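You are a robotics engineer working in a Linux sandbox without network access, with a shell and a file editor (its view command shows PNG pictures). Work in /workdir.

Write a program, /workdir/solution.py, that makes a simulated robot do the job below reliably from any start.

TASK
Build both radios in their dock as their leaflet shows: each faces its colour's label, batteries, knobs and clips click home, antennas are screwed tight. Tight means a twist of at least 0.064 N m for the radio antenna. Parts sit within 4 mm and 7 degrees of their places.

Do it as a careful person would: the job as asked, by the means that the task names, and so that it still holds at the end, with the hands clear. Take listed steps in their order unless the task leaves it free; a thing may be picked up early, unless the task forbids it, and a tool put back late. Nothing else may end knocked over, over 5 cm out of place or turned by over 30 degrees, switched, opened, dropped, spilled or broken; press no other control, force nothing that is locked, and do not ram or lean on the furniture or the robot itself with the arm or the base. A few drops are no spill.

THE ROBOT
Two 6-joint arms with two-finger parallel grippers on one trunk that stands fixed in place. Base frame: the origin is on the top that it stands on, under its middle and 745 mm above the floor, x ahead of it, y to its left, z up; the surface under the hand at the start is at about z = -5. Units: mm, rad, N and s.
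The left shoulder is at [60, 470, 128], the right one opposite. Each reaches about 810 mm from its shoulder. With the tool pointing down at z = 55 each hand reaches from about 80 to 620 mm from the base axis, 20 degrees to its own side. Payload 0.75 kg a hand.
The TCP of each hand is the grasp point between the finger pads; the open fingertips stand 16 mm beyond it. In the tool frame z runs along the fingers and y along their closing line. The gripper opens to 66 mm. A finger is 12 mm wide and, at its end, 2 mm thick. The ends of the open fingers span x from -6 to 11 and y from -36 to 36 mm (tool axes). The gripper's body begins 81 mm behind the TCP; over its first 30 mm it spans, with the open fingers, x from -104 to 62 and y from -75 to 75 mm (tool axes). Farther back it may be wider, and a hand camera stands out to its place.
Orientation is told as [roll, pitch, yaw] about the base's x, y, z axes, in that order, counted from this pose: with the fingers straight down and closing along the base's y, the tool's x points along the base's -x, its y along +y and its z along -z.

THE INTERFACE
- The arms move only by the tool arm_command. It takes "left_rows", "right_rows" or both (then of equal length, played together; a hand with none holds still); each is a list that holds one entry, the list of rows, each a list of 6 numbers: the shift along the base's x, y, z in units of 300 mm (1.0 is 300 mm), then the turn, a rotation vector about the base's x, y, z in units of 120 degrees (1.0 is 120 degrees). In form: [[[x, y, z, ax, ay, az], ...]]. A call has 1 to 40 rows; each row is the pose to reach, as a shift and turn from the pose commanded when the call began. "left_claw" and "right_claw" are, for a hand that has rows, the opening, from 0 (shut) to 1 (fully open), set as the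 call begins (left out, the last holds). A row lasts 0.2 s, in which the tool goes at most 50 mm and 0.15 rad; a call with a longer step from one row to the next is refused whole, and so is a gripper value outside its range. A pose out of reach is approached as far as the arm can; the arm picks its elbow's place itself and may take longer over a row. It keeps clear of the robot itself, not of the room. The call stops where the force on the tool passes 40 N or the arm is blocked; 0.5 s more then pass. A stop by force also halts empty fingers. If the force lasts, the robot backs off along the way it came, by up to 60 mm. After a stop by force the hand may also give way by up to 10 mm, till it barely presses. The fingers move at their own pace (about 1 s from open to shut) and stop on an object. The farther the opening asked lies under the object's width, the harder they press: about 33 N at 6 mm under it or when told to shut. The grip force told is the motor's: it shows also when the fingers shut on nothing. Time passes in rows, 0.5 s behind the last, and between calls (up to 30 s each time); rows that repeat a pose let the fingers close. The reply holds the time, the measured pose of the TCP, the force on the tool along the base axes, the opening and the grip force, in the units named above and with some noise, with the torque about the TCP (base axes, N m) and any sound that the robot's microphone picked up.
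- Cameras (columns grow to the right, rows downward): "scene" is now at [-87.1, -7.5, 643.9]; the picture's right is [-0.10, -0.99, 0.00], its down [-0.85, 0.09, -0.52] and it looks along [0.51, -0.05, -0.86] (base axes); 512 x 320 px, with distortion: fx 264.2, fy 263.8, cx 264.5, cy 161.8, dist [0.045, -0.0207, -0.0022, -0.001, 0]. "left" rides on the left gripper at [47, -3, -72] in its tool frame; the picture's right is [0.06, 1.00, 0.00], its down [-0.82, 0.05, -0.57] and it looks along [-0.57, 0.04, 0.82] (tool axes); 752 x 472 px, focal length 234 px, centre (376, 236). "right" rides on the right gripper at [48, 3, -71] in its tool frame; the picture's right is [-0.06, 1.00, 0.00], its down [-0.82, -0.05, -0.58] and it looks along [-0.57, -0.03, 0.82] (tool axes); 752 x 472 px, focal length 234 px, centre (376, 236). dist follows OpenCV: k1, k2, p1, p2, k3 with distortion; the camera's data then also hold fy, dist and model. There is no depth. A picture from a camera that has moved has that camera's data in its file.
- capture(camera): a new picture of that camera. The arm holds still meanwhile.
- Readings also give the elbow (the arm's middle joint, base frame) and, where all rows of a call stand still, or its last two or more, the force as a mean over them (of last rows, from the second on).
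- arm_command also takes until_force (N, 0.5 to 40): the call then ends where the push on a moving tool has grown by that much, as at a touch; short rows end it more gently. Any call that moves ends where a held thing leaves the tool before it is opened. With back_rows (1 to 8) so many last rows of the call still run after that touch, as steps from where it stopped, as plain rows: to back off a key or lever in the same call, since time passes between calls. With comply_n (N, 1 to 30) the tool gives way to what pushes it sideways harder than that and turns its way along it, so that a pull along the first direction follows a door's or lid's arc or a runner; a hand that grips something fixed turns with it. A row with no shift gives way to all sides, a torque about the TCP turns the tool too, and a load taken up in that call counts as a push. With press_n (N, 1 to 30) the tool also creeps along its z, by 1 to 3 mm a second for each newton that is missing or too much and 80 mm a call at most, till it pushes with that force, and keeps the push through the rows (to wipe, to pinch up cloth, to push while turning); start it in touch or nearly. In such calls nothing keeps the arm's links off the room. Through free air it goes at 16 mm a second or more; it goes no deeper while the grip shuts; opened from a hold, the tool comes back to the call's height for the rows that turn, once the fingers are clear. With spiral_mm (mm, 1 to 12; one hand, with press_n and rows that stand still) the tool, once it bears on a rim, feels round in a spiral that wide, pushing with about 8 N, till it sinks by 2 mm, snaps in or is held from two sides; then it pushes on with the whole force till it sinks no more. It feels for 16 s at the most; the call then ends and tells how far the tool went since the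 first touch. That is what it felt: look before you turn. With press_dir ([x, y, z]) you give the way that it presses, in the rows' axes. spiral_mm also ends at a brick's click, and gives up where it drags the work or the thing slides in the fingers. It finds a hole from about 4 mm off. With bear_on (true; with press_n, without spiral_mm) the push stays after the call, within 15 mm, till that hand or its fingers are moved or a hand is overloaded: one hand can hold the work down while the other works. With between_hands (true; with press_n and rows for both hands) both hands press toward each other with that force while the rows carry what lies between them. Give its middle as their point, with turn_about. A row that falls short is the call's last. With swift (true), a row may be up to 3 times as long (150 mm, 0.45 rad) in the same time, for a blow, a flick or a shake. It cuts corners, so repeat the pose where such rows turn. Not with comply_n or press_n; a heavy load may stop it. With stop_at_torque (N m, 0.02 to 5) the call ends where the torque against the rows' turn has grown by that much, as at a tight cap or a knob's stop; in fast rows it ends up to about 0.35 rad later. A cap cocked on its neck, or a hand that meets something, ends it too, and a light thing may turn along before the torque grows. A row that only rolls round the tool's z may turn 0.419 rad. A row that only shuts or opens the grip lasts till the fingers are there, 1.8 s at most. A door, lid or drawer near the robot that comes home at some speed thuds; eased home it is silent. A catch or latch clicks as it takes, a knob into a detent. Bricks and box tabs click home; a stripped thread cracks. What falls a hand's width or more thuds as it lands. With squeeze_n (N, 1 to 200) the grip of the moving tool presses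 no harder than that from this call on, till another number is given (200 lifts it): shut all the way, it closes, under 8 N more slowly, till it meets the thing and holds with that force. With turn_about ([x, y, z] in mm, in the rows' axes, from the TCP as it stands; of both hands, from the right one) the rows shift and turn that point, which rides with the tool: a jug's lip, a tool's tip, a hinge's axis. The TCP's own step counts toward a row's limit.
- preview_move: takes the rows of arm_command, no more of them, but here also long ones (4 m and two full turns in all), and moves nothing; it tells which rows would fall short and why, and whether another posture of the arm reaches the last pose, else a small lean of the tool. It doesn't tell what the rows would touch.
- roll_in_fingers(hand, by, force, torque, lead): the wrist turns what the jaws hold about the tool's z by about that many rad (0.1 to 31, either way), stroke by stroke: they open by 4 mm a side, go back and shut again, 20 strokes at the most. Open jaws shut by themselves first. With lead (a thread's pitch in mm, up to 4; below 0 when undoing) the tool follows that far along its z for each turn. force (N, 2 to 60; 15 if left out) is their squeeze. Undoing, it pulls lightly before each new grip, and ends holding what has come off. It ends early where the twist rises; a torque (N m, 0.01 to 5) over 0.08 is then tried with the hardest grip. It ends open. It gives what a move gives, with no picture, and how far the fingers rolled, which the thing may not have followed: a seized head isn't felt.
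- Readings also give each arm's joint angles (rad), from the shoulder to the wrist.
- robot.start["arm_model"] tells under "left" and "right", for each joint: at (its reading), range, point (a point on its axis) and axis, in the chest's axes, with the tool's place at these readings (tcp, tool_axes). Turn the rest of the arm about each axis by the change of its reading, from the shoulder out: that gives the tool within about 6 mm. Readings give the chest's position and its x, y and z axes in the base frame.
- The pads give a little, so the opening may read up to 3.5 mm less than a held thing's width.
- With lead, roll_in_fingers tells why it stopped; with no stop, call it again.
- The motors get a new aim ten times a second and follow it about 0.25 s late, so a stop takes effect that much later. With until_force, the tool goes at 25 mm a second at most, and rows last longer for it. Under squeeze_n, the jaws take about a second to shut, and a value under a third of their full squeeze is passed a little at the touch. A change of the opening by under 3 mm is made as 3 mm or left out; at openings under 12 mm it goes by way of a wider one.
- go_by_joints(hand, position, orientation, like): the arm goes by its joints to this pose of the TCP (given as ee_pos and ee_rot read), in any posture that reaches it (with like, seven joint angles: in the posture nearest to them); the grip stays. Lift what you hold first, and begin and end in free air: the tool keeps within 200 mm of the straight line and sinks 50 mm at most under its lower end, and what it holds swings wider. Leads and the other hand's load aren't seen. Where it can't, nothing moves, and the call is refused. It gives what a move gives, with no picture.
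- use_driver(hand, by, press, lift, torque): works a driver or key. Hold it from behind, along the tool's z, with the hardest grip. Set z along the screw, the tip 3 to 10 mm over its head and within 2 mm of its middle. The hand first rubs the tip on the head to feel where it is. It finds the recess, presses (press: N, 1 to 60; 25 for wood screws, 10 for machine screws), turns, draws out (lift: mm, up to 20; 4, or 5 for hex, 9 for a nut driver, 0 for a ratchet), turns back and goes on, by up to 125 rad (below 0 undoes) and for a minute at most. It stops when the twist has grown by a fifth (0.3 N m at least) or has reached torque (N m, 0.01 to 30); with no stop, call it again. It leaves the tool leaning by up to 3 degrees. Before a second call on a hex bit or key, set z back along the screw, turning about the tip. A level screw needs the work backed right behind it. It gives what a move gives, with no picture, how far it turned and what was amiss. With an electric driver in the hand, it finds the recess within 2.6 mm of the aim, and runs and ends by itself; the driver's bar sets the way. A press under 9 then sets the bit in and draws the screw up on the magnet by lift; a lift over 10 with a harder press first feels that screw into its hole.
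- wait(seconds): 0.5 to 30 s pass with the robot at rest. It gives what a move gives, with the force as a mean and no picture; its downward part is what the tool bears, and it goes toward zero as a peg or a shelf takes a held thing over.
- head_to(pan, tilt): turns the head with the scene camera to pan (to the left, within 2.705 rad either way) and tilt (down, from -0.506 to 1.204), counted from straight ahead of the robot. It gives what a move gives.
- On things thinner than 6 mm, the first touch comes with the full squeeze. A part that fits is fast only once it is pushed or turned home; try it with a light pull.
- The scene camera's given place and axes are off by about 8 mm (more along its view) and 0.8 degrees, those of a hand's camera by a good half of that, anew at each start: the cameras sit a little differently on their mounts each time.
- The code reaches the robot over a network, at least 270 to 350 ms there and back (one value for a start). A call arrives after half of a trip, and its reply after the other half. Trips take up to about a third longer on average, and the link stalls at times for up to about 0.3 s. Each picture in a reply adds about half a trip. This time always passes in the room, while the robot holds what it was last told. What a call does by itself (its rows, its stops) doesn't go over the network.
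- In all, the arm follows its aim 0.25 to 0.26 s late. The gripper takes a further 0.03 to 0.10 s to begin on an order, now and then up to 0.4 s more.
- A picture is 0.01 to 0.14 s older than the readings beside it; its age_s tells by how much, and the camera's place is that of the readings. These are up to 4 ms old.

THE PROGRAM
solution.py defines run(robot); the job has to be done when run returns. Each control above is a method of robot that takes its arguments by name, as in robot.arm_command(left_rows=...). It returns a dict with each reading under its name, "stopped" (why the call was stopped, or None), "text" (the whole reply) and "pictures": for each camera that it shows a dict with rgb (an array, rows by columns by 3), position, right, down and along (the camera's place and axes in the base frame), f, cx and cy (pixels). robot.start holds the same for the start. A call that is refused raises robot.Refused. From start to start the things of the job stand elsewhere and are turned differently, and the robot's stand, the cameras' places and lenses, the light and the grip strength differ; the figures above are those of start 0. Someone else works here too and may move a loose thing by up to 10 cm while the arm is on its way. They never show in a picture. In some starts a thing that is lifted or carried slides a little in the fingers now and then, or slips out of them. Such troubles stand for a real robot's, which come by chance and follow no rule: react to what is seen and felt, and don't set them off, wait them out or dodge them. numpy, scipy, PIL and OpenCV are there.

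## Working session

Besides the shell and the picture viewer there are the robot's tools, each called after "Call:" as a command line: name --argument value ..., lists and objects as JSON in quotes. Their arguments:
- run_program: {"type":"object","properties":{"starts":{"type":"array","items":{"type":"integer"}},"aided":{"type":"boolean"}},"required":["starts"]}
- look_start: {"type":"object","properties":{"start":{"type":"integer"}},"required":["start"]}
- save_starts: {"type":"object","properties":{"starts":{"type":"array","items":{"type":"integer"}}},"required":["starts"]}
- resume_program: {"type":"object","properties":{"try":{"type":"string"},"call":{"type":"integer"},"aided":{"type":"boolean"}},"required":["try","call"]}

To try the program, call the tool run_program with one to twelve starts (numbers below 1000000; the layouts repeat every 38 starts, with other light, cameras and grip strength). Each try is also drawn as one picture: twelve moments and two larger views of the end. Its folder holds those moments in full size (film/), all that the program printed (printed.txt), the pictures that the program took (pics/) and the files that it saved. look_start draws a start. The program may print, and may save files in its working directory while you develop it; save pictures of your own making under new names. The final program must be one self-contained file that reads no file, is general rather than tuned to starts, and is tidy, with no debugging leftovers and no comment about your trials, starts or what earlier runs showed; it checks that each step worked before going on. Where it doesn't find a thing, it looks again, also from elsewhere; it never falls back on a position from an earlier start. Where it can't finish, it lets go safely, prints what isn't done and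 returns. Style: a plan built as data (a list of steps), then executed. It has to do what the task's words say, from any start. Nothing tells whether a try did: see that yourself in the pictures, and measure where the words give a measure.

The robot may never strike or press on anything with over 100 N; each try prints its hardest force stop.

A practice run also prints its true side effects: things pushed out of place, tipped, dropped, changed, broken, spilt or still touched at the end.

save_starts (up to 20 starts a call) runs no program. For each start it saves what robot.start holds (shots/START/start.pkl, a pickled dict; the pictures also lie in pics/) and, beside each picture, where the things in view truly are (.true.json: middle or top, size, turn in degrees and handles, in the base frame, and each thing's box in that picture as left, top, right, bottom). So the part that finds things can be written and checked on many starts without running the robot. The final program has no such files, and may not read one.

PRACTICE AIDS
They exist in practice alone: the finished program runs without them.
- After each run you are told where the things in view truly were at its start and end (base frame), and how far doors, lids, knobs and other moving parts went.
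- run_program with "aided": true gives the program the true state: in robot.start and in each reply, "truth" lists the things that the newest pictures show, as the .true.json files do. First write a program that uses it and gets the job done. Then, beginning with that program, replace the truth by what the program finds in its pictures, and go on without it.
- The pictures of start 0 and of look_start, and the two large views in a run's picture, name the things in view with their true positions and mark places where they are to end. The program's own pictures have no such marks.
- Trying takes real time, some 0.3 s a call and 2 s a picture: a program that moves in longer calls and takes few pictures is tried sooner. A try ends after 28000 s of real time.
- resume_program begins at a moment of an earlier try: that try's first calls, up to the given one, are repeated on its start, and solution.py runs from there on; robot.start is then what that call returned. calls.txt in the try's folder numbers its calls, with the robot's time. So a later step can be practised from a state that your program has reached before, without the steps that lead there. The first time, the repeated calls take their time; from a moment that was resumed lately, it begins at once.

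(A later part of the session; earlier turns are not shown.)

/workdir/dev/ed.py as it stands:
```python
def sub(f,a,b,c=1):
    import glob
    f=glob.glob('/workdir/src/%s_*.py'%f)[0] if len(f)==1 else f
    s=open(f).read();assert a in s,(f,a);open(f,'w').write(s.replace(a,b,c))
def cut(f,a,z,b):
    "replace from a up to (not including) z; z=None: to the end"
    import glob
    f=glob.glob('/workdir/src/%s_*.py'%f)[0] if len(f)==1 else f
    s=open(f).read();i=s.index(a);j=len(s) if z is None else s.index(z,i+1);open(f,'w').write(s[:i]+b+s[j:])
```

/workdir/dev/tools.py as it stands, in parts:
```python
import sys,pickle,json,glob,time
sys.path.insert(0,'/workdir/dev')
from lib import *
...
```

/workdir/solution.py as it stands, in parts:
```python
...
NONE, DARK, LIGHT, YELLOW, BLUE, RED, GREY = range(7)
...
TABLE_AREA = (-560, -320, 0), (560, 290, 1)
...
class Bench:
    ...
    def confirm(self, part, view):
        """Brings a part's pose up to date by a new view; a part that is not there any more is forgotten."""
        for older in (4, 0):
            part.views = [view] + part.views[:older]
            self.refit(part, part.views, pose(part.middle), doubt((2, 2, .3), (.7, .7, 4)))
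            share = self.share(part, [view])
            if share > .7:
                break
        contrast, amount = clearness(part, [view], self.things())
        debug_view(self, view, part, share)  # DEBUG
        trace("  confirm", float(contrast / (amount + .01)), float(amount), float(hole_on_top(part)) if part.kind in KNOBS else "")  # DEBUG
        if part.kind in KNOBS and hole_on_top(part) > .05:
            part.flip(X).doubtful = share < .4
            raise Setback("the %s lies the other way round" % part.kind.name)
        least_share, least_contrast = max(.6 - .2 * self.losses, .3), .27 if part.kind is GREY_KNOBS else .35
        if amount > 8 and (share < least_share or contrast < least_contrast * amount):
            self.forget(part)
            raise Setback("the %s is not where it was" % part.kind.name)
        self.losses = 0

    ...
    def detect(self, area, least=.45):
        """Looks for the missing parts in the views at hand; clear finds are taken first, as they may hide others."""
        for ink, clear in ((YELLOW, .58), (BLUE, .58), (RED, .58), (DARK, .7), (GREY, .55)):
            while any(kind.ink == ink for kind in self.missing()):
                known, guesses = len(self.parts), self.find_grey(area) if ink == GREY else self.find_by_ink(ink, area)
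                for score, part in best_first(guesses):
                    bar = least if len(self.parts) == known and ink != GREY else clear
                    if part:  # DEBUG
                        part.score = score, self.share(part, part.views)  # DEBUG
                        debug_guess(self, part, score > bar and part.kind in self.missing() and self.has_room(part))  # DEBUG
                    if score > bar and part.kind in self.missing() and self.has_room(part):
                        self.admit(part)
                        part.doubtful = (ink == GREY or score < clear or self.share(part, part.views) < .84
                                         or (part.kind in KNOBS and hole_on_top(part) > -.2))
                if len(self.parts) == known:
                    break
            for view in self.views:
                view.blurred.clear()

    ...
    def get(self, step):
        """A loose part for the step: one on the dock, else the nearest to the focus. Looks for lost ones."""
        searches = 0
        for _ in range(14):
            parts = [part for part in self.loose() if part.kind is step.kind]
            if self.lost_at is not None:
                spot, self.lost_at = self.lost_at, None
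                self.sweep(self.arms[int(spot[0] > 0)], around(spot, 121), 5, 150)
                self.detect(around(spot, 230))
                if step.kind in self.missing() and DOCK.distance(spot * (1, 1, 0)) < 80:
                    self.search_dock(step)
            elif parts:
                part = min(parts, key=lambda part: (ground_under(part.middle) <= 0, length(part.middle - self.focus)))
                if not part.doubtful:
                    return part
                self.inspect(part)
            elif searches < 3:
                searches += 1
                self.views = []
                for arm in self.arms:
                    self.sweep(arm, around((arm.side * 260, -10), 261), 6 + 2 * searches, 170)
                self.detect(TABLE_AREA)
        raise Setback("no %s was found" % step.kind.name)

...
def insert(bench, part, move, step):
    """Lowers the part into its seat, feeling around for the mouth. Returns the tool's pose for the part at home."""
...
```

```bash
cd /workdir && cat dev/clean.sh dev/x_aid.py dev/x1.py; diff -r /tmp/src_039 src
```

```text
#!/bin/sh
# builds the final solution.py without the debugging lines
cd /workdir; cat src/*.py | grep -v '# DEBUG$' | python -c "
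import sys,re
s=sys.stdin.read()
s=s.replace('''    except Setback as setback:
        free_hand''','''    except Setback:
        free_hand''')
s=re.sub(r'\n{4,}','\n\n\n',s)
open('solution.py','w').write(s)"
python -c "import ast;ast.parse(open('/workdir/solution.py').read())"; wc -l solution.py


import pickle
np.set_printoptions(precision=1,suppress=True,linewidth=200)
class Rec:
    """Wraps the robot, logs calls."""
    def __init__(s,r): s._r=r;s.start=r.start;s.Refused=r.Refused;s.log=[('start',{},r.start)];s.f=open('log.pkls','wb');pickle.dump(s.log[0],s.f)
    def __getattr__(s,n):
        def f(**kw):
            o=getattr(s._r,n)(**kw);pickle.dump((n,kw,o),s.f);s.f.flush();s.log.append((n,kw,{k:v for k,v in o.items() if k!='pictures'}))
            x=[l for l in o.get('text','').split('\n') if l and not l.startswith(('left','right','chest','head','time_s','stops so far'))]
            if x and n!='capture':trace('  [%d %s]'%(len(s.log)-1,n),' | '.join(x)[:300])
            return o
        return f
def true_dock(T):
    A=sorted([t['centre'] for t in T if 'antenna' in t['name']],key=lambda c:-c[1]);A=np.array(A,float)
    R=rot(swing(X,unit((A[-1]-A[0])*(1,1,0))));return pose((A[0]+A[-1])/2-R@(0,70,42.5),R)
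HALF={'body':59,'battery':39,'clip':34,'grey':11,'red':8.5,'antenna':42.5,'leaflet':132.5}
def true_pose(t,dock):
    h=[v for k,v in HALF.items() if k in t['name']]
    return inv(dock)@pose(t['centre'],rot(Z*t['yaw']*DEG)@rot(X*t['tilt']*DEG))@pose(-Z*(h[0] if h else 0))
KN={'yellow radio body':YELLOW_BODY,'blue radio body':BLUE_BODY,'battery pack':BATTERIES,'belt clip':CLIPS,'grey channel knob':GREY_KNOBS,'red volume knob':RED_KNOBS,'radio antenna':ANTENNAS}
def use_truth(b):
    T=[]
    for n,kw,o in b.robot.log:
        for t in o.get('truth') or []:
            if not any(t['name']==u['name'] and length(np.subtract(t['centre'],u['centre']))<14 for u in T):T.append(t)
    b.D=true_dock(T)
    b.scenery[-2:]=[Thing(LEAFLET,true_pose(t,b.D)) for t in T if 'leaf' in t['name']]
    b.parts=[Part(KN[t['name']],true_pose(t,b.D)) for t in T if t['name'] in KN]
    for p in b.parts:p.views=[v for v in b.views if v.shows(p.middle[None])[0] and length(v.eye-p.middle)<400]
def tell(b,part):
    T=[t for t in b.robot.log[-1][2].get('truth') or [] if KN.get(t['name']) is part.kind]
    if T:
        t=min(T,key=lambda t:length(true_pose(t,b.D)[:3,3]-part.pose[:3,3]))
        trace('   truth',part.kind.name,true_pose(t,b.D)[:3,3],'tilt',t['tilt'],'rv',rotvec(true_pose(t,b.D)[:3,:3])/DEG,'| est',part.pose[:3,3],rotvec(part.pose[:3,:3])/DEG if not part.kind.round else part.pose[:3,2]/DEG)
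import sys,types
_m=types.ModuleType('lib');_m.__dict__.update({k:v for k,v in globals().items() if not k.startswith('__')});sys.modules['lib']=_m
for _v in list(_m.__dict__.values()):
    if isinstance(_v,type) and _v.__module__ in('<run_path>','__main__'):_v.__module__='lib'
def _named(robot):
    d={k:v for k,v in _m.__dict__.items() if isinstance(v,(Shape,Thing,Kind))};d.update({'STAND%d'%i:t for i,t in enumerate(STANDS)});d['robot']=robot;return d
def save(b,name):
    ids={id(v):k for k,v in _named(b.robot).items()}
    class P(pickle.Pickler):
        def persistent_id(s,o):return ids.get(id(o))
    with open(name,'wb') as f:P(f).dump((b,b.robot.start));pickle.dump(DICE.bit_generator.state,f)
    trace('saved',name,'at call',len(b.robot.log)-1)
def restore(robot,name):
    class U(pickle.Unpickler):
        def persistent_load(s,k):return _named(robot)[k]
    f=open(name,'rb');b,robot.start=U(f).load();DICE.bit_generator.state=pickle.load(f) if f.peek(1) else DICE.bit_generator.state;return b
def nearest_truth(b,o,kind,at):
    T=[t for t in o.get('truth') or [] if KN.get(t['name']) is kind]
    return min(T,key=lambda t:length(true_pose(t,b.D)[:3,3]-at)) if T and hasattr(b,'D') else None
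def debug_view(b,v,part,share,step=None):
    n=len(b.robot.log)-1;t=nearest_truth(b,b.robot.log[-1][2],part.kind,part.pose[:3,3]);o=['  #%d'%n,part.kind.name,'%.2f'%share]
    if step is not None:o+=['moved',step*[1,1,1,57,57,57]]
    if t:
        P=true_pose(t,b.D);m=part.kind.shape.middle*Z;o+=['true',carry(P,m)-part.pose[:3,:3]@m,'err',carry(part.pose,m)-carry(P,m),'tilt %d/%.0f'%(t['tilt'],np.arccos(part.pose[2,2]*.999999)/DEG)]
    trace(*o)
    z=2
    if getattr(debug_view,'n',0)!=n:debug_view.im=cv2.resize(v.rgb[:400,126:626,::-1],None,fx=z,fy=z,interpolation=cv2.INTER_CUBIC)
    debug_view.n=n;im=debug_view.im
    for p in (v.project(v.outline(part,b.things())[0])+.5-(126,0))*z-.5:cv2.circle(im,(int(p[0]*8),int(p[1]*8)),5,(0,255,0),-1,cv2.LINE_AA,3)
    cv2.imwrite('v%04d.jpg'%n,im)
def debug_truth(b,arm,step):
    t=nearest_truth(b,b.robot.capture(camera=arm.name),step.kind,b.seat(step)[:3,3])
    if t:trace('     true',true_pose(t,b.D)[:3,3],t['yaw'],t['tilt'])
def debug_guess(b,p,ok):
    if not hasattr(b,'D'):
        T=[t for n,kw,o in b.robot.log for t in o.get('truth') or []]
        if T:b.D=true_dock(T)
    o=['  found' if ok else '     rejected',p.kind.name,p.middle,'%.2f/%.2f'%p.score,'tilt %.0f'%(np.arccos(p.pose[2,2]*.99999)/DEG)]+(['hole %.2f'%hole_on_top(p)] if p.kind in KNOBS else [])
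    T=[t for n,kw,r in b.robot.log[-60:] for t in r.get('truth') or [] if KN.get(t['name']) is p.kind]
    if T:o+=['err %.1f'%min(length(carry(inv(b.D),t['centre'])-p.middle) for t in T)]
    if ok or p.score[0]>.6:trace(*o)
def _gs(v):return {k:x for k,x in v.__dict__.items() if k not in('tone','white')}|{'blurred':{}}
View.__getstate__=_gs
def steps(b,k0):
    import time
    for k,step in list(enumerate(PLAN))[k0:]:
        trace('cpu',time.process_time());save(b,'state%d.pkl'%k);
        try:carry_out(b,step)
        except Setback as r:print('FAILED',k,r);trace('FAILED',k,str(r));break
    else:trace('DONE')
    for a in b.arms:b.withdraw(a)
def run(robot):
    robot=Rec(robot)
    try:
        if RESUME:steps(restore(robot,'/workdir/runs/%s/state%d.pkl'%RESUME),RESUME[1])
        else:b=Bench(robot,[s.kind for s in PLAN]);b.find_bearings();b.survey();steps(b,0)
    finally:
        import resource,time;trace('peak MB',resource.getrusage(0).ru_maxrss//1024,'cpu',time.process_time())
RESUME=None
diff -r /tmp/src_039/c_vision.py src/c_vision.py
4a5,8
> CIRCLE = rot(Z * np.linspace(0, 2 * np.pi, 16, False)[:, None]) @ X
> BURNT_OUT = 249
> 
> 
106,107c110,118
<         """The colour of the bright ground."""
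<         return np.median(self.rgb[self.tone >= np.percentile(self.tone[self.blind == 0], 70)], 0).astype(np.float32)
---
>         """The colour of the bright ground; the more of the picture is burnt out, the farther it is off the scale."""
>         shown = np.median(self.rgb[self.tone >= np.percentile(self.tone[self.blind == 0], 70)], 0)
>         burnt = np.mean(self.rgb[self.blind == 0] > BURNT_OUT)
>         return (shown * (1 + 1.4 * burnt ** 3)).astype(np.float32)
> 
>     def trust(self, points, inks):
>         """How much it counts what shows at outline points: grey is lost where the picture is burnt out."""
>         burnt = sample(self.rgb, self.project(points)[:, None] + 2 * CIRCLE[::2, :2]).mean(2).min(1) > BURNT_OUT
>         return np.where(burnt & (inks == GREY), .25, 1)
157,158c168,169
<         *marks, weight = outline
<         if not len(weight):
---
>         points, out, inks, weight = outline
>         if not len(points):
160c171
<         offsets, clear = self.edges(*marks, 2)
---
>         (offsets, clear), weight = self.edges(points, out, inks, 2), weight * self.trust(points, inks)
diff -r /tmp/src_039/f_finding.py src/f_finding.py
5,7d4
< CIRCLE = rot(Z * np.linspace(0, 2 * np.pi, 16, False)[:, None]) @ X
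< 
< 
154a152
>             weight = weight * view.trust(points, inks)
```

```bash
cd /workdir && grep -n -B8 -A22 "^! the grey knob is not where" runs/040_start48/trace.txt | cut -c1-150 | head -60; grep -n -B6 -A5 "^! the grey knob is not where" runs/040_start60/trace.txt runs/040_start64/trace.txt -h | cut -c1-150
```

```text
134-  #294 grey knob 0.70 true (161.1 -17.2 6.5) err (0.2 0.6 0.7) tilt 90/90
135-  confirm 0.3 30.31 0.0
136-  gripped 21.4 (-0.8 0 -0.1 -0.2 0 0)
137-  #303 grey knob 0.95 moved (-0.3 0 0.4 0 0 -0.1) true (165.1 23.7 44.4) err (-0.7 0.1 -0.1) tilt 90/90
138-  parked (1.6 -1 -0.4 0 -0.2 0) (-2.7 -1.7 10.9)
139-== grey knob 1 right 5.11 (250 -30 0.1) (0 0 1) lean [30, 60] (14.8, 26.8, 1.5) 
140-  #312 grey knob 0.51 true (169.2 21 7.5) err (-2.1 -0.8 -0.2) tilt 90/90
141-  confirm 0.26 25.51 0.0
142:! the grey knob is not where it was
143-!! the grey knob is not where it was
144-  on dock 249 0.21
145-  found red knob (396.7 48.2 -2) 0.66/0.97 tilt 90 hole -0.01 err 1.6
146-     rejected red knob (-224.3 -4.9 9.6) 0.64/0.99 tilt 3 hole -0.50 err 1.3
147-!! no grey knob was found
148-  found grey knob (179 26.4 8.5) 0.57/0.70 tilt 89 hole -0.06 err 1.1
149-  found grey knob (178.8 26.5 7.2) 0.60/0.73 tilt 90 hole -0.15 err 0.4
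150-== grey knob 1 right 5.37 (250 -30 0.1) (0 0 1) lean [30, 60] (14.8, 26.8, 1.5) 
151-  #554 grey knob 0.46 true (169.4 20.8 7.5) err (0 0.2 -0.3) tilt 90/90
152-  confirm 0.33 23.81 0.0
153-  gripped 13.3 (0 0 -1.4 0.1 -0.2 0)
154-  #563 grey knob 0.96 moved (0.6 0 0.2 0 0.6 0) true (245.9 -30 36.5) err (0.4 -0.1 0.1) tilt 1/2
155-  parked (1.5 -0.5 -0.1 0.1 0.1 -0.5) (-2.2 -0.7 9.3)
156-== grey knob 1 right 1.47 last (0 0 1) lean [0, 0] (14.8, 26.8, 0.0) 
157-  #570 grey knob 0.79 true (250.1 -30.5 -0.5) err (0.4 0.2 0.6) tilt 0/0
158-  confirm 0.55 49.77 -0.86
159-  gripped 13.7 (0.9 0 -0.5 -0.1 0.3 0)
160-  #578 grey knob 0.93 moved (-0.2 0 1.1 -0.1 -1.7 0) true (52.8 -7.7 161.5) err (0.5 -0.1 -0.7) tilt 0/2
161-  #578 blue body 0.87 true (50.7 -0.1 19.5) err (-0.5 0.1 0.5) tilt 0/0
162-  #580 grey knob 0.93 moved (-0.5 -0.1 1.2 0.1 0.4 0) true (48.4 -9 141.5) err (0.4 0.4 -1.6) tilt 2/1
163-  #580 blue body 0.86 true (50.4 -0.1 19.5) err (-0.5 0 0.5) tilt 0/1
164-  entered (-1.7 -0.6 -2.1) (6.4 11.5 2.9)
118-cpu 82.38
119-saved state5.pkl at call 264
120-  found grey knob (318.1 113 8) 0.75/0.89 tilt 90 hole 0.18 err 1.7
121-== grey knob 1 right 4.03 (335.6 107.2 7.3) (-1 0.3 0) lean [15, 15] (14.8, 26.8, 1.5) 
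122-  #273 grey knob 0.00 true (295.4 54.8 6.5) err (21.6 47.2 1.6) tilt 90/90
123-  confirm 0.01 54.72 -0.22
124:! the grey knob is not where it was
125-!! the grey knob is not where it was
126-  found grey knob (297.4 65.5 8.4) 0.74/0.92 tilt 91 hole 0.01 err 2.1
127-  found grey knob (297.2 65.2 7.5) 0.73/0.88 tilt 89 hole 0.30 err 1.4
128-== grey knob 1 right 10.4 (165.5 24.5 7.3) (0.9 0.5 0) lean [60, 0] (22, 34, 4.0) 
129-  #293 grey knob 0.97 true (296.8 54.8 6.8) err (0.6 -0.3 0.9) tilt 90/91
--
131-  gripped 21.3 (-1 0 -0.5 -0.1 -0.2 0)
132-  #300 grey knob 0.99 moved (-0.2 0 -1.5 -0.1 0 0.1) true (162.9 24.8 44.5) err (0.3 -0.1 0.6) tilt 90/90
133-  parked (0.7 -1.5 0.5 -0.4 -0.3 0.3) (0.1 -0.2 12)
134-== grey knob 1 right 5.1 (250 -30 0.1) (0 0 1) lean [30, 60] (14.8, 26.8, 1.5) 
135-  #307 grey knob 0.72 true (168.5 19.4 6.5) err (-3.6 6.5 0.8) tilt 90/90
136-  confirm 0.21 43.46 0.0
137:! the grey knob is not where it was
138-!! the grey knob is not where it was
139-  found grey knob (178.5 24.5 8.1) 0.83/0.98 tilt 89 hole 0.00 err 1.7
140-  found grey knob (178 24.5 7.6) 0.82/0.95 tilt 90 hole -0.23 err 1.2
141-== grey knob 1 right 6.28 (250 -30 0.1) (0 0 1) lean [45, 45] (14.8, 26.8, 1.5) 
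142-  #325 grey knob 0.91 true (168.5 19.4 6.5) err (-0.1 -0.4 1) tilt 90/90
--
109-cpu 123.25
110-saved state4.pkl at call 314
111-  found grey knob (-384.7 154.3 -0.7) 0.63/0.87 tilt 93 hole -0.02 err 2.1
112-== grey knob -1 left 2.88 (-282.8 -62.2 7.3) (0.7 -0.7 0) lean [3, 0] (14.8, 26.8, 1.5) 
113-  #323 grey knob 0.03 true (-473 192.5 -2) err (79 -32.4 1.8) tilt 90/93
114-  confirm -0.03 41.39 0.0
115:! the grey knob is not where it was
116-!! the grey knob is not where it was
117-  found grey knob (-465.1 187.2 -1.7) 0.69/0.87 tilt 92 hole 0.00 err 1.7
118-  found grey knob (-464.8 187.2 -1.1) 0.65/0.84 tilt 91 hole -0.14 err 1.8
119-== grey knob -1 left 5.4 (-200 90 0.1) (0 0 1) lean [53, 38] (14.8, 26.8, 1.5) 
120-  #345 grey knob 0.95 true (-473.5 191.6 -2.4) err (-1.2 0.5 1.3) tilt 90/91
```

```bash
cd /workdir && cat runs/03[6-9]_*/trace.txt runs/040_*/trace.txt | grep '^!!' | cut -c1-70 | sort | uniq -c | sort -rn; ls -d runs/03[6-9]_* runs/040_* | wc -l; grep -n "detect(" src/*.py; grep -h "peak MB" runs/040_*/trace.txt; cat runs/03[6-9]_*/trace.txt runs/040_*/trace.txt | grep -c "RADIO DOUBT"
```

```text
     11 !! no grey knob was found
      9 !! the grey knob is not where it was
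      7 !! the grey knob lies the other way round
      7 !! the battery is not where it was
      6 !! the red knob lies the other way round
      5 !! the grey knob did not click home
      4 !! the right arm was stopped in row 5 (right hand): the held thing lef
      4 !! the red knob did not click home
      3 !! the red knob is not where it was
      3 !! the antenna is not where it was
      2 !! there is no way to take the clip
      2 !! the part is not in the fingers
      2 !! the grey knob missed its seat
      2 !! the battery does not go into its place
      1 !! the right arm was stopped in row 23 (right hand): the held thing le
      1 !! the right arm was stopped in row 17 (right hand): the force on the 
      1 !! the left arm was stopped in row 13 (left hand): the held thing left
      1 !! the clip has turned in the fingers
      1 !! the battery has turned in the fingers
      1 !! no free way for the right arm
38
src/g_bench.py:214:    def detect(self, area, least=.45):
src/g_bench.py:280:        self.detect(around(spot, part.shape.radius + 15))
src/g_bench.py:312:                self.detect(around(spot, 230))
src/g_bench.py:325:                self.detect(TABLE_AREA)
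src/g_bench.py:349:        self.detect(TABLE_AREA)
peak MB 457 cpu 256.36
peak MB 315 cpu 118.48
peak MB 346 cpu 151.49
peak MB 333 cpu 123.34
peak MB 318 cpu 129.54
peak MB 345 cpu 142.72
peak MB 373 cpu 177.53
peak MB 317 cpu 111.75
0
```

```bash
cd /workdir && cat > /tmp/e.py <<'E'
import sys;sys.path.insert(0,'/workdir/dev')
from ed import *
sub('g','def detect(self, area, least=.45):','def detect(self, area, clear_grey=.55):')
sub('g','(GREY, .55)):','(GREY, clear_grey)):')
sub('g','bar = least if len','bar = .45 if len')
sub('g','''6 + 2 * searches, 170)
                self.detect(TABLE_AREA)''','''6 + 2 * searches, 170)
                self.detect(TABLE_AREA, .57 - .03 * searches)''')
sub('g','''        if amount > 8 and (share < least_share or contrast < least_contrast * amount):''','''        if amount > 8 and (share < least_share or contrast / amount < least_contrast - .03 * min(self.losses, 3)):''')
E
python /tmp/e.py; sh dev/clean.sh; awk 'length>120' solution.py | wc -l; python dev/un.py; sed -n '1,/pictures and outlines/p' solution.py
```

```text
2053 solution.py
0
unused {'_'}
undefined set()
set_down {'bench'}
screw_tight {'home'}
"""Builds the two radios in their dock.

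Everything is reckoned in the dock's frame: the origin is under the dock's middle on the board,
x runs from the yellow to the blue label, y away from the labels and z up. Lengths are in mm.
"""
import itertools
from collections import Counter, namedtuple
from contextlib import contextmanager, suppress
from functools import cached_property

import cv2
import numpy as np
from scipy import ndimage
from scipy.spatial import ConvexHull
from scipy.spatial.transform import Rotation


class Setback(Exception):
    """A step did not work out; it may be tried again after another look."""


# ---------------------------------------------------------------- poses (4 x 4, also in stacks)

DEG = np.pi / 180
X, Y, Z = np.eye(3)
DICE = np.random.default_rng(0)


def length(v):
    return np.linalg.norm(v, axis=-1)


def unit(v):
    return v / np.maximum(length(v), 1e-9)[..., None]


def rot(vector):
    vector = np.array(vector, float)
    return Rotation.from_rotvec(vector.reshape(-1, 3)).as_matrix().reshape(vector.shape + (3,))


def rotvec(matrix):
    return Rotation.from_matrix(matrix.reshape(-1, 3, 3)).as_rotvec().reshape(matrix.shape[:-1])


def pose(place=(0, 0, 0), turn=np.eye(3)):
    stack = np.broadcast_shapes(np.shape(place)[:-1], np.shape(turn)[:-2])
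    result = np.zeros(stack + (4, 4))
    result[..., :3, :3], result[..., :3, 3], result[..., 3, 3] = turn, place, 1
    return result


def spin(vector):
    return pose(turn=rot(vector))


def inv(frame):
    back = frame[..., :3, :3].swapaxes(-1, -2)
    return pose(-(back @ frame[..., :3, 3:])[..., 0], back)


def carry(frame, points):
    """Points given in the frame (or in each of a stack of frames), in the outer axes."""
    shift = frame[:3, 3] if frame.ndim == 2 else frame[..., None, :3, 3]
    return np.asarray(points, float) @ frame[..., :3, :3].swapaxes(-1, -2) + shift


def moved(frame, step):
    """The frame shifted by step[:3] and turned about its own origin by step[3:], along the outer axes."""
    return pose(frame[..., :3, 3] + step[..., :3], rot(step[..., 3:]) @ frame[..., :3, :3])


def change(start, end):
    """The step with which moved() leads from start to end."""
    turn = end[..., :3, :3] @ start[..., :3, :3].swapaxes(-1, -2)
    return np.concatenate([end[..., :3, 3] - start[..., :3, 3], rotvec(turn)], -1)


def swing(a, b):
    """The shortest turn that takes direction a to direction b."""
    axis = np.cross(a, b)
    return unit(axis) * np.arctan2(length(axis), np.dot(a, b))


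def doubt(shift, turn):
    """The covariance of a step, from its spreads in mm and in degrees."""
    return np.diag(np.r_[np.ones(3) * shift, np.ones(3) * turn * DEG] ** 2)


# ---------------------------------------------------------------- solids

# Each ink is the mix of red, green and blue that is higher inside an outline than outside.
NONE, DARK, LIGHT, YELLOW, BLUE, RED, GREY = range(7)
INKS = np.array([[0, 0, 0], [-.33, -.34, -.33], [.33, .34, .33], [.5, .5, -1], [-1, 0, 1],
                 [1, -.5, -.5], [.33, .34, .33]], np.float32)


class Solid:
    """A convex piece: the hull of some corners, grown by a rounding."""

    def __init__(self, corners, ink=NONE, rounding=0.0, spacing=2.5):
        self.corners, self.ink, self.rounding, self.spacing = np.array(corners, float), ink, rounding, spacing
        hull = ConvexHull(self.corners)
        planes = hull.equations[np.unique(hull.equations.round(3) + 0.0, axis=0, return_index=True)[1]]
        self.normals, self.offsets = planes[:, :3], planes[:, 3] - rounding
        edges = {}
        for i, near in enumerate(hull.neighbors):
            for j in near:
                one, other = hull.equations[i, :3], hull.equations[j, :3]
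                if i < j and one @ other < 0.9999:
                    edges[tuple(sorted(set(hull.simplices[i]) & set(hull.simplices[j])))] = one, other
        samples = []
        for (i, j), (one, other) in sorted(edges.items()):
            a, run = self.corners[i], self.corners[j] - self.corners[i]
            count = int(length(run) / spacing + 0.73)
            samples += [(a + run * (k + .5) / count, run / count, one, other) for k in range(count)]
        self.samples = np.array(samples).reshape(-1, 4, 3)

    def distance(self, columns):
        return (self.normals @ columns + self.offsets[:, None]).max(0)

    def entry(self, eye, points):
        """At what share of the way from the eye to each point the piece begins (inf: missed)."""
        slope, height = (points - eye) @ self.normals.T, self.normals @ eye + self.offsets
        cut = -height / np.where(np.abs(slope) < 1e-9, 1e-9, slope)
        near, far = np.where(slope < 0, cut, 0).max(1), np.where(slope >= 0, cut, np.inf).min(1)
        return np.where(near < far, near, np.inf)

    def outline(self, eye):
        """Points of the outline as seen from the eye, the way out of it at each, and the angle that each spans."""
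        point, run, one, other = self.samples.transpose(1, 0, 2)
        ray = point - eye
        rim = ((ray * one).sum(1) + self.rounding) * ((ray * other).sum(1) + self.rounding) < 0
        across = np.cross(run[rim], ray[rim])
        out = unit(across) * np.sign((across * (one + other)[rim]).sum(1))[:, None]
        return point[rim] + self.rounding * out, out, length(across) / length(ray[rim]) ** 2


def box(x, y, z, ink=NONE, rounding=0.0, spacing=2.5):
    spans = [(min(span) + rounding, max(span) - rounding) for span in (x, y, z)]
    return Solid(list(itertools.product(*spans)), ink, rounding, spacing)


def lathe(x, y, rings, ink=NONE, rounding=0.0, spacing=2.0, sides=20):
    """An upright round piece; rings are (height, radius)."""
    angles = (np.arange(sides) + .5) * 2 * np.pi / sides
    low, high = rings[0][0] + rounding, rings[-1][0] - rounding
    return Solid([(x + (r - rounding) * np.cos(a), y + (r - rounding) * np.sin(a), np.clip(z, low, high))
                  for z, r in rings for a in angles], ink, rounding, spacing)


class Shape:
    """Solids that form one rigid thing, with points spread over its edges."""

    def __init__(self, *solids):
        self.solids = solids
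        rims = np.vstack([s.samples[:, 0] + s.rounding * unit(s.samples[:, 2] + s.samples[:, 3]) for s in solids])
        self.points = rims[np.unique(np.round(rims / 4.5), axis=0, return_index=True)[1]]
        self.low = np.min([s.corners.min(0) - s.rounding for s in solids], 0)
        self.high = np.max([s.corners.max(0) + s.rounding for s in solids], 0)
        self.middle, self.radius = (self.low + self.high) / 2, length(self.high - self.low) / 2

    def joined(self, other, place):
        return Shape(*self.solids, *[Solid(s.corners + place, s.ink, s.rounding, s.spacing) for s in other.solids])


class Thing:
    """A shape at a pose."""

    def __init__(self, shape, frame=np.eye(4)):
        self.shape, self.pose = shape, frame

    @property
    def middle(self):
        return carry(self.pose, self.shape.middle)

    def distance(self, points, within=np.inf):
        """How far the points are from the thing; beyond `within` a lower bound will do."""
        back, half = inv(self.pose), (self.shape.high - self.shape.low)[:, None] / 2
        local = back[:3, :3] @ np.reshape(points, (-1, 3)).T + back[:3, 3:]
        bound = np.sqrt((np.maximum(np.abs(local - self.shape.middle[:, None]) - half, 0) ** 2).sum(0))
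        near = np.flatnonzero(bound <= within)
        exact = np.min([solid.distance(local[:, near]) for solid in self.shape.solids], 0)
        bound[near] = np.where(bound[near] > 0, np.maximum(exact, bound[near]), exact)
        return bound.reshape(np.shape(points)[:-1])

    def meets(self, eye, points):
        """For each solid: which rays from the eye through the points pass near, its ink and its entry on them."""
        ray, centre = unit(points - eye), self.middle - eye
        near = np.flatnonzero(centre @ centre - np.maximum(ray @ centre, 0) ** 2 < self.shape.radius ** 2)
        if len(near):
            back = inv(self.pose)
            eye, local = carry(back, eye), carry(back, points[near])
            for solid in self.shape.solids:
                yield near, solid.ink, solid.entry(eye, local)


def in_sight(eye, point, things):
    return all(entry[0] > 1 for thing in things for _, _, entry in thing.meets(eye, point[None]))


# ---------------------------------------------------------------- the things of the job

TABLE_Z = -10.0
DOCK_TOP, POCKET_Z = 42.0, 20.0
SIDES = (-1, 1)

DOCK = Thing(Shape(
    box((-100, 100), (-55, 55), (0, DOCK_TOP), DARK, 2, 4),
    box((-78, -22), (-49, -30), (42.1, 42.3), YELLOW), box((22, 78), (-49, -30), (42.1, 42.3), BLUE),
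    *[box((s * 20.5, s * 79.5), (-21.5, 21.5), (42, 42.05), DARK) for s in SIDES]))
BOARD = Thing(Shape(box((-380, 380), (-110, 130), (-.6, -.5), LIGHT, 0, 8),
                    box((-379.5, 379.5), (-109.5, 129.5), (TABLE_Z, -.7), spacing=50)))
BOARD_RIM = Thing(Shape(*[box((s * 379, s * 380), (-110, 130), (TABLE_Z, 0), spacing=50) for s in SIDES],
                        *[box((-380, 380), (y - .5, y + .5), (TABLE_Z, 0), spacing=50) for y in (-110, 130)]))
STANDS = [Thing(shape, pose((s * x, y, 0))) for s in SIDES for x, y, shape in (
    (270, 70, Shape(*[box((-20, 20), (k * 9, k * 13), (0, 18), GREY, .5) for k in SIDES])),
    (325, -30, Shape(box((-12, 12), (-8, 8), (0, 62), GREY, 1))),
    (345, 70, Shape(lathe(0, 0, [(0, 12), (10, 12)], GREY))))]
FIXTURES = [DOCK, BOARD] + STANDS
SHEET = np.array([(-210, -92, 1), (210, -92, 1), (210, 43, 265), (-210, 43, 265)], float)
LEAFLET = Shape(Solid([*SHEET - 4 * Y, *SHEET + 3 * Y], spacing=50),
                Solid([*SHEET * (.7, 1, 1), (-147, 96, 0), (147, 96, 0)], spacing=50))


def body_shape(ink):
    """A radio's body, from the middle of its underside; the screen looks along -y."""
    return Shape(box((-28, 28), (-20, 2), (0, 110), ink, 4), box((-28, 28), (-8, 20), (0, 26), ink, 3.6),
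                 *[box((s * 25, s * 28), (-2, 13.6), (22, 84.5), ink, .5) for s in SIDES],
                 *[lathe(x, -9, [(110, 3), (118, 3)], sides=8) for x in (-19.3, 0, 19.3)],
                 box((-22, 22), (-20.3, -20.1), (37, 102), DARK), box((-28.3, -28.1), (-15, -3), (58, 90), DARK))


BATTERY = Shape(box((-24, 24), (-8, 8), (0, 78), DARK, 2), box((-17, 17), (8.1, 8.3), (20, 50), LIGHT))
CLIP = Shape(box((-15, 15), (-10.5, 10.5), (55, 68), DARK, 1.8), box((-12, 12), (7.6, 10.5), (0, 56), DARK, .4))
GREY_KNOB = Shape(lathe(0, 0, [(0, 7.4), (22, 7.4)], GREY, 1.2, 1.2),
                  *[lathe(0, 0, [(z - .1, 6.8), (z + .1, 6.8)], GREY) for z in (0, 22)])
RED_KNOB = Shape(lathe(0, 0, [(0, 7.1), (17, 7.1)], RED, 1, 1.2))
ANTENNA = Shape(lathe(0, 0, [(0, 7.5), (46, 7.5), (55, 5.5)], DARK), lathe(0, 0, [(53, 5.5), (85, 5)], DARK, 1))


def finger_pieces(sections, side, ink=NONE, spacing=4.0):
    """Solids between cross-sections (z, x from, x to, y from, y to); y counts outward from the pad."""
    rings = [[(x, side * y, z) for x in (x0, x1) for y in (y0, y1)] for z, x0, x1, y0, y1 in sections]
    return [Solid(a + b, ink, 0, spacing) for a, b in zip(rings, rings[1:])]


FINGER_TIP = [(16, -1.47, 8.37, 0, 1.88), (-15, -12.67, 14.62, 3.09, 15.43)]
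FINGER_ROOT = [(-14, -12.67, 14.62, 2.8, 15.43), (-35, -27, 22, 4, 25), (-45, -31, 29, 5, 28),
               (-56, -31, 29, 5.5, 29), (-72, -22, 22, 5.5, 30)]
FINGERS = [Shape(*finger_pieces(FINGER_TIP, s, DARK, 1), *finger_pieces(FINGER_ROOT, s, spacing=12)) for s in SIDES]
OPEN = 66.0


def fingers_at(tool, gap):
    return [Thing(shape, tool @ pose(Y * s * gap / 2)) for s, shape in zip(SIDES, FINGERS)]


# ---------------------------------------------------------------- kinds of parts and ways to hold them

PAD_X, TIP_Z = 3.5, 16.0  # the middle of the pads and the fingers' ends, in the tool's frame
PINCH = np.array([PAD_X, 0, 12])
STAND_OFF, LIFT = 50.0, 45.0  # how far the tool comes along its fingers to a part, and how far it leaves upward
TILTS = [0, 180] + [s * t for s in SIDES for t in (15, 30, 38, 45, 52, 60, 75, 90, 105, 120, 135, 150)]
Grip = namedtuple("Grip", "pose width opening cost")


def backed(tool, by):
    return tool @ pose(-Z * by)


def lifted(tool, by):
    return pose(Z * by) @ tool


class Kind:
    """A kind of part; its rests are the tilts about x, in degrees, at which it can be put down."""

    def __init__(self, name, shape, ink, is_round, rests, choice):
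        self.name, self.shape, self.ink, self.round, self.rests = name, shape, ink, is_round, rests
        self.footprint = np.prod(sorted(shape.high - shape.low)[:2])
        self.grips = [grip for grip in choice if self.room(grip.pose, grip.width + 6) > 2
                      and self.room(backed(grip.pose, STAND_OFF), grip.opening) > 8]

    def room(self, tool, gap):
        """How far the fingers stay from the part itself."""
        return min(Thing(self.shape).distance(carry(f.pose, f.shape.points)).min() for f in fingers_at(tool, gap))


def grips(across, width, points, fits, cost=0.0, tilts=TILTS, way=-Z):
    """Tool poses in a part's frame that pinch it at these points, coming this way or tilted away from it.

    Each fit tells how far the fingertips pass the point, and how much wider than the part they open.
    """
    found = []
    for (k, point), tilt, (n, (depth, play)), s in itertools.product(enumerate(points), tilts, enumerate(fits), SIDES):
        along = rot(across * tilt * DEG) @ way
        turn = np.stack([np.cross(s * across, along), s * across, along], 1)
        tool = pose(point - turn @ (PAD_X, 0, TIP_Z - depth), turn)
        found.append(Grip(tool, width, min(width + play, OPEN), cost + .5 * k + 1.5 * n))
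    return found


DEEP, SHALLOW = [(7, 12), (3, 12), (2, 6)], [(6, 12), (3, 12), (.5, 12), (.5, 6)]
BODY_GRIPS = [
    *grips(Y, 22, [(0, -9, 94), (0, -9, 60), (0, -9, 103)], [(18, 12), (7, 12)]),
    *grips(X, 56, [(0, -9, 97), (0, -7, 50), (0, 0, 16)], [(6, 12)], 1),
    *grips(Y, 22, [(-18, -9, 97)], [(7, 12)], 1, (-45, -60, -75, -90)),
    *grips(Y, 22, [(18, -9, 97)], [(7, 12)], 1, (45, 60, 75, 90))]
YELLOW_BODY = Kind("yellow body", body_shape(YELLOW), YELLOW, False, (0, 90, -96), BODY_GRIPS)
BLUE_BODY = Kind("blue body", body_shape(BLUE), BLUE, False, (0, 90, -96), BODY_GRIPS)
BATTERIES = Kind("battery", BATTERY, DARK, False, (0, 90, -90),
                 grips(X, 48, [(0, 0, 66), (0, 0, 39), (0, 0, 10)], DEEP) + grips(Y, 16, [(0, 0, 64)], DEEP[:1], 1)
                 + grips(X, 48, [(0, 3.5, 72), (0, 5.5, 72)], DEEP[:2], 0, [0]))
CLIPS = Kind("clip", CLIP, DARK, False, (72, -90),
             grips(X, 30, [(0, 0, 61.5), (0, 5, 61.5)], [(13, 12)] + DEEP) + grips(Y, 21, [(0, 0, 61.5)], DEEP[:1], 1)
             + grips(X, 24, [(0, 9, 38), (0, 9, 20)], SHALLOW[1::2], 4, [s * t for s in SIDES for t in (45, 70, 95)]))
GREY_KNOBS = Kind("grey knob", GREY_KNOB, GREY, True, (0, 90, -90),
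                  grips(X, 14.8, [(0, 0, 11), (0, 0, 15)], SHALLOW) + grips(Z, 22, [(0, 0, 11)], SHALLOW, 1, [0], -Y))
RED_KNOBS = Kind("red knob", RED_KNOB, RED, True, (0, 90, -90),
                 grips(X, 14.2, [(0, 0, 10)], SHALLOW) + grips(Z, 17, [(0, 0, 8.5)], SHALLOW, 1, [0], -Y))
ANTENNAS = Kind("antenna", ANTENNA, DARK, True, (0, 90, -90), grips(X, 15, [(0, 0, 38)], SHALLOW))
KNOBS = GREY_KNOBS, RED_KNOBS


class Part(Thing):
    """A thing to be built in, with the views that show it where it is now."""

    def __init__(self, kind, frame, views=()):
        super().__init__(kind.shape, frame)
        self.kind, self.views, self.doubtful = kind, list(views), False

    def flip(self, axis):
        self.pose = self.pose @ pose(self.shape.middle, rot(axis * np.pi)) @ pose(-self.shape.middle)
        return self


# ---------------------------------------------------------------- pictures and outlines
```

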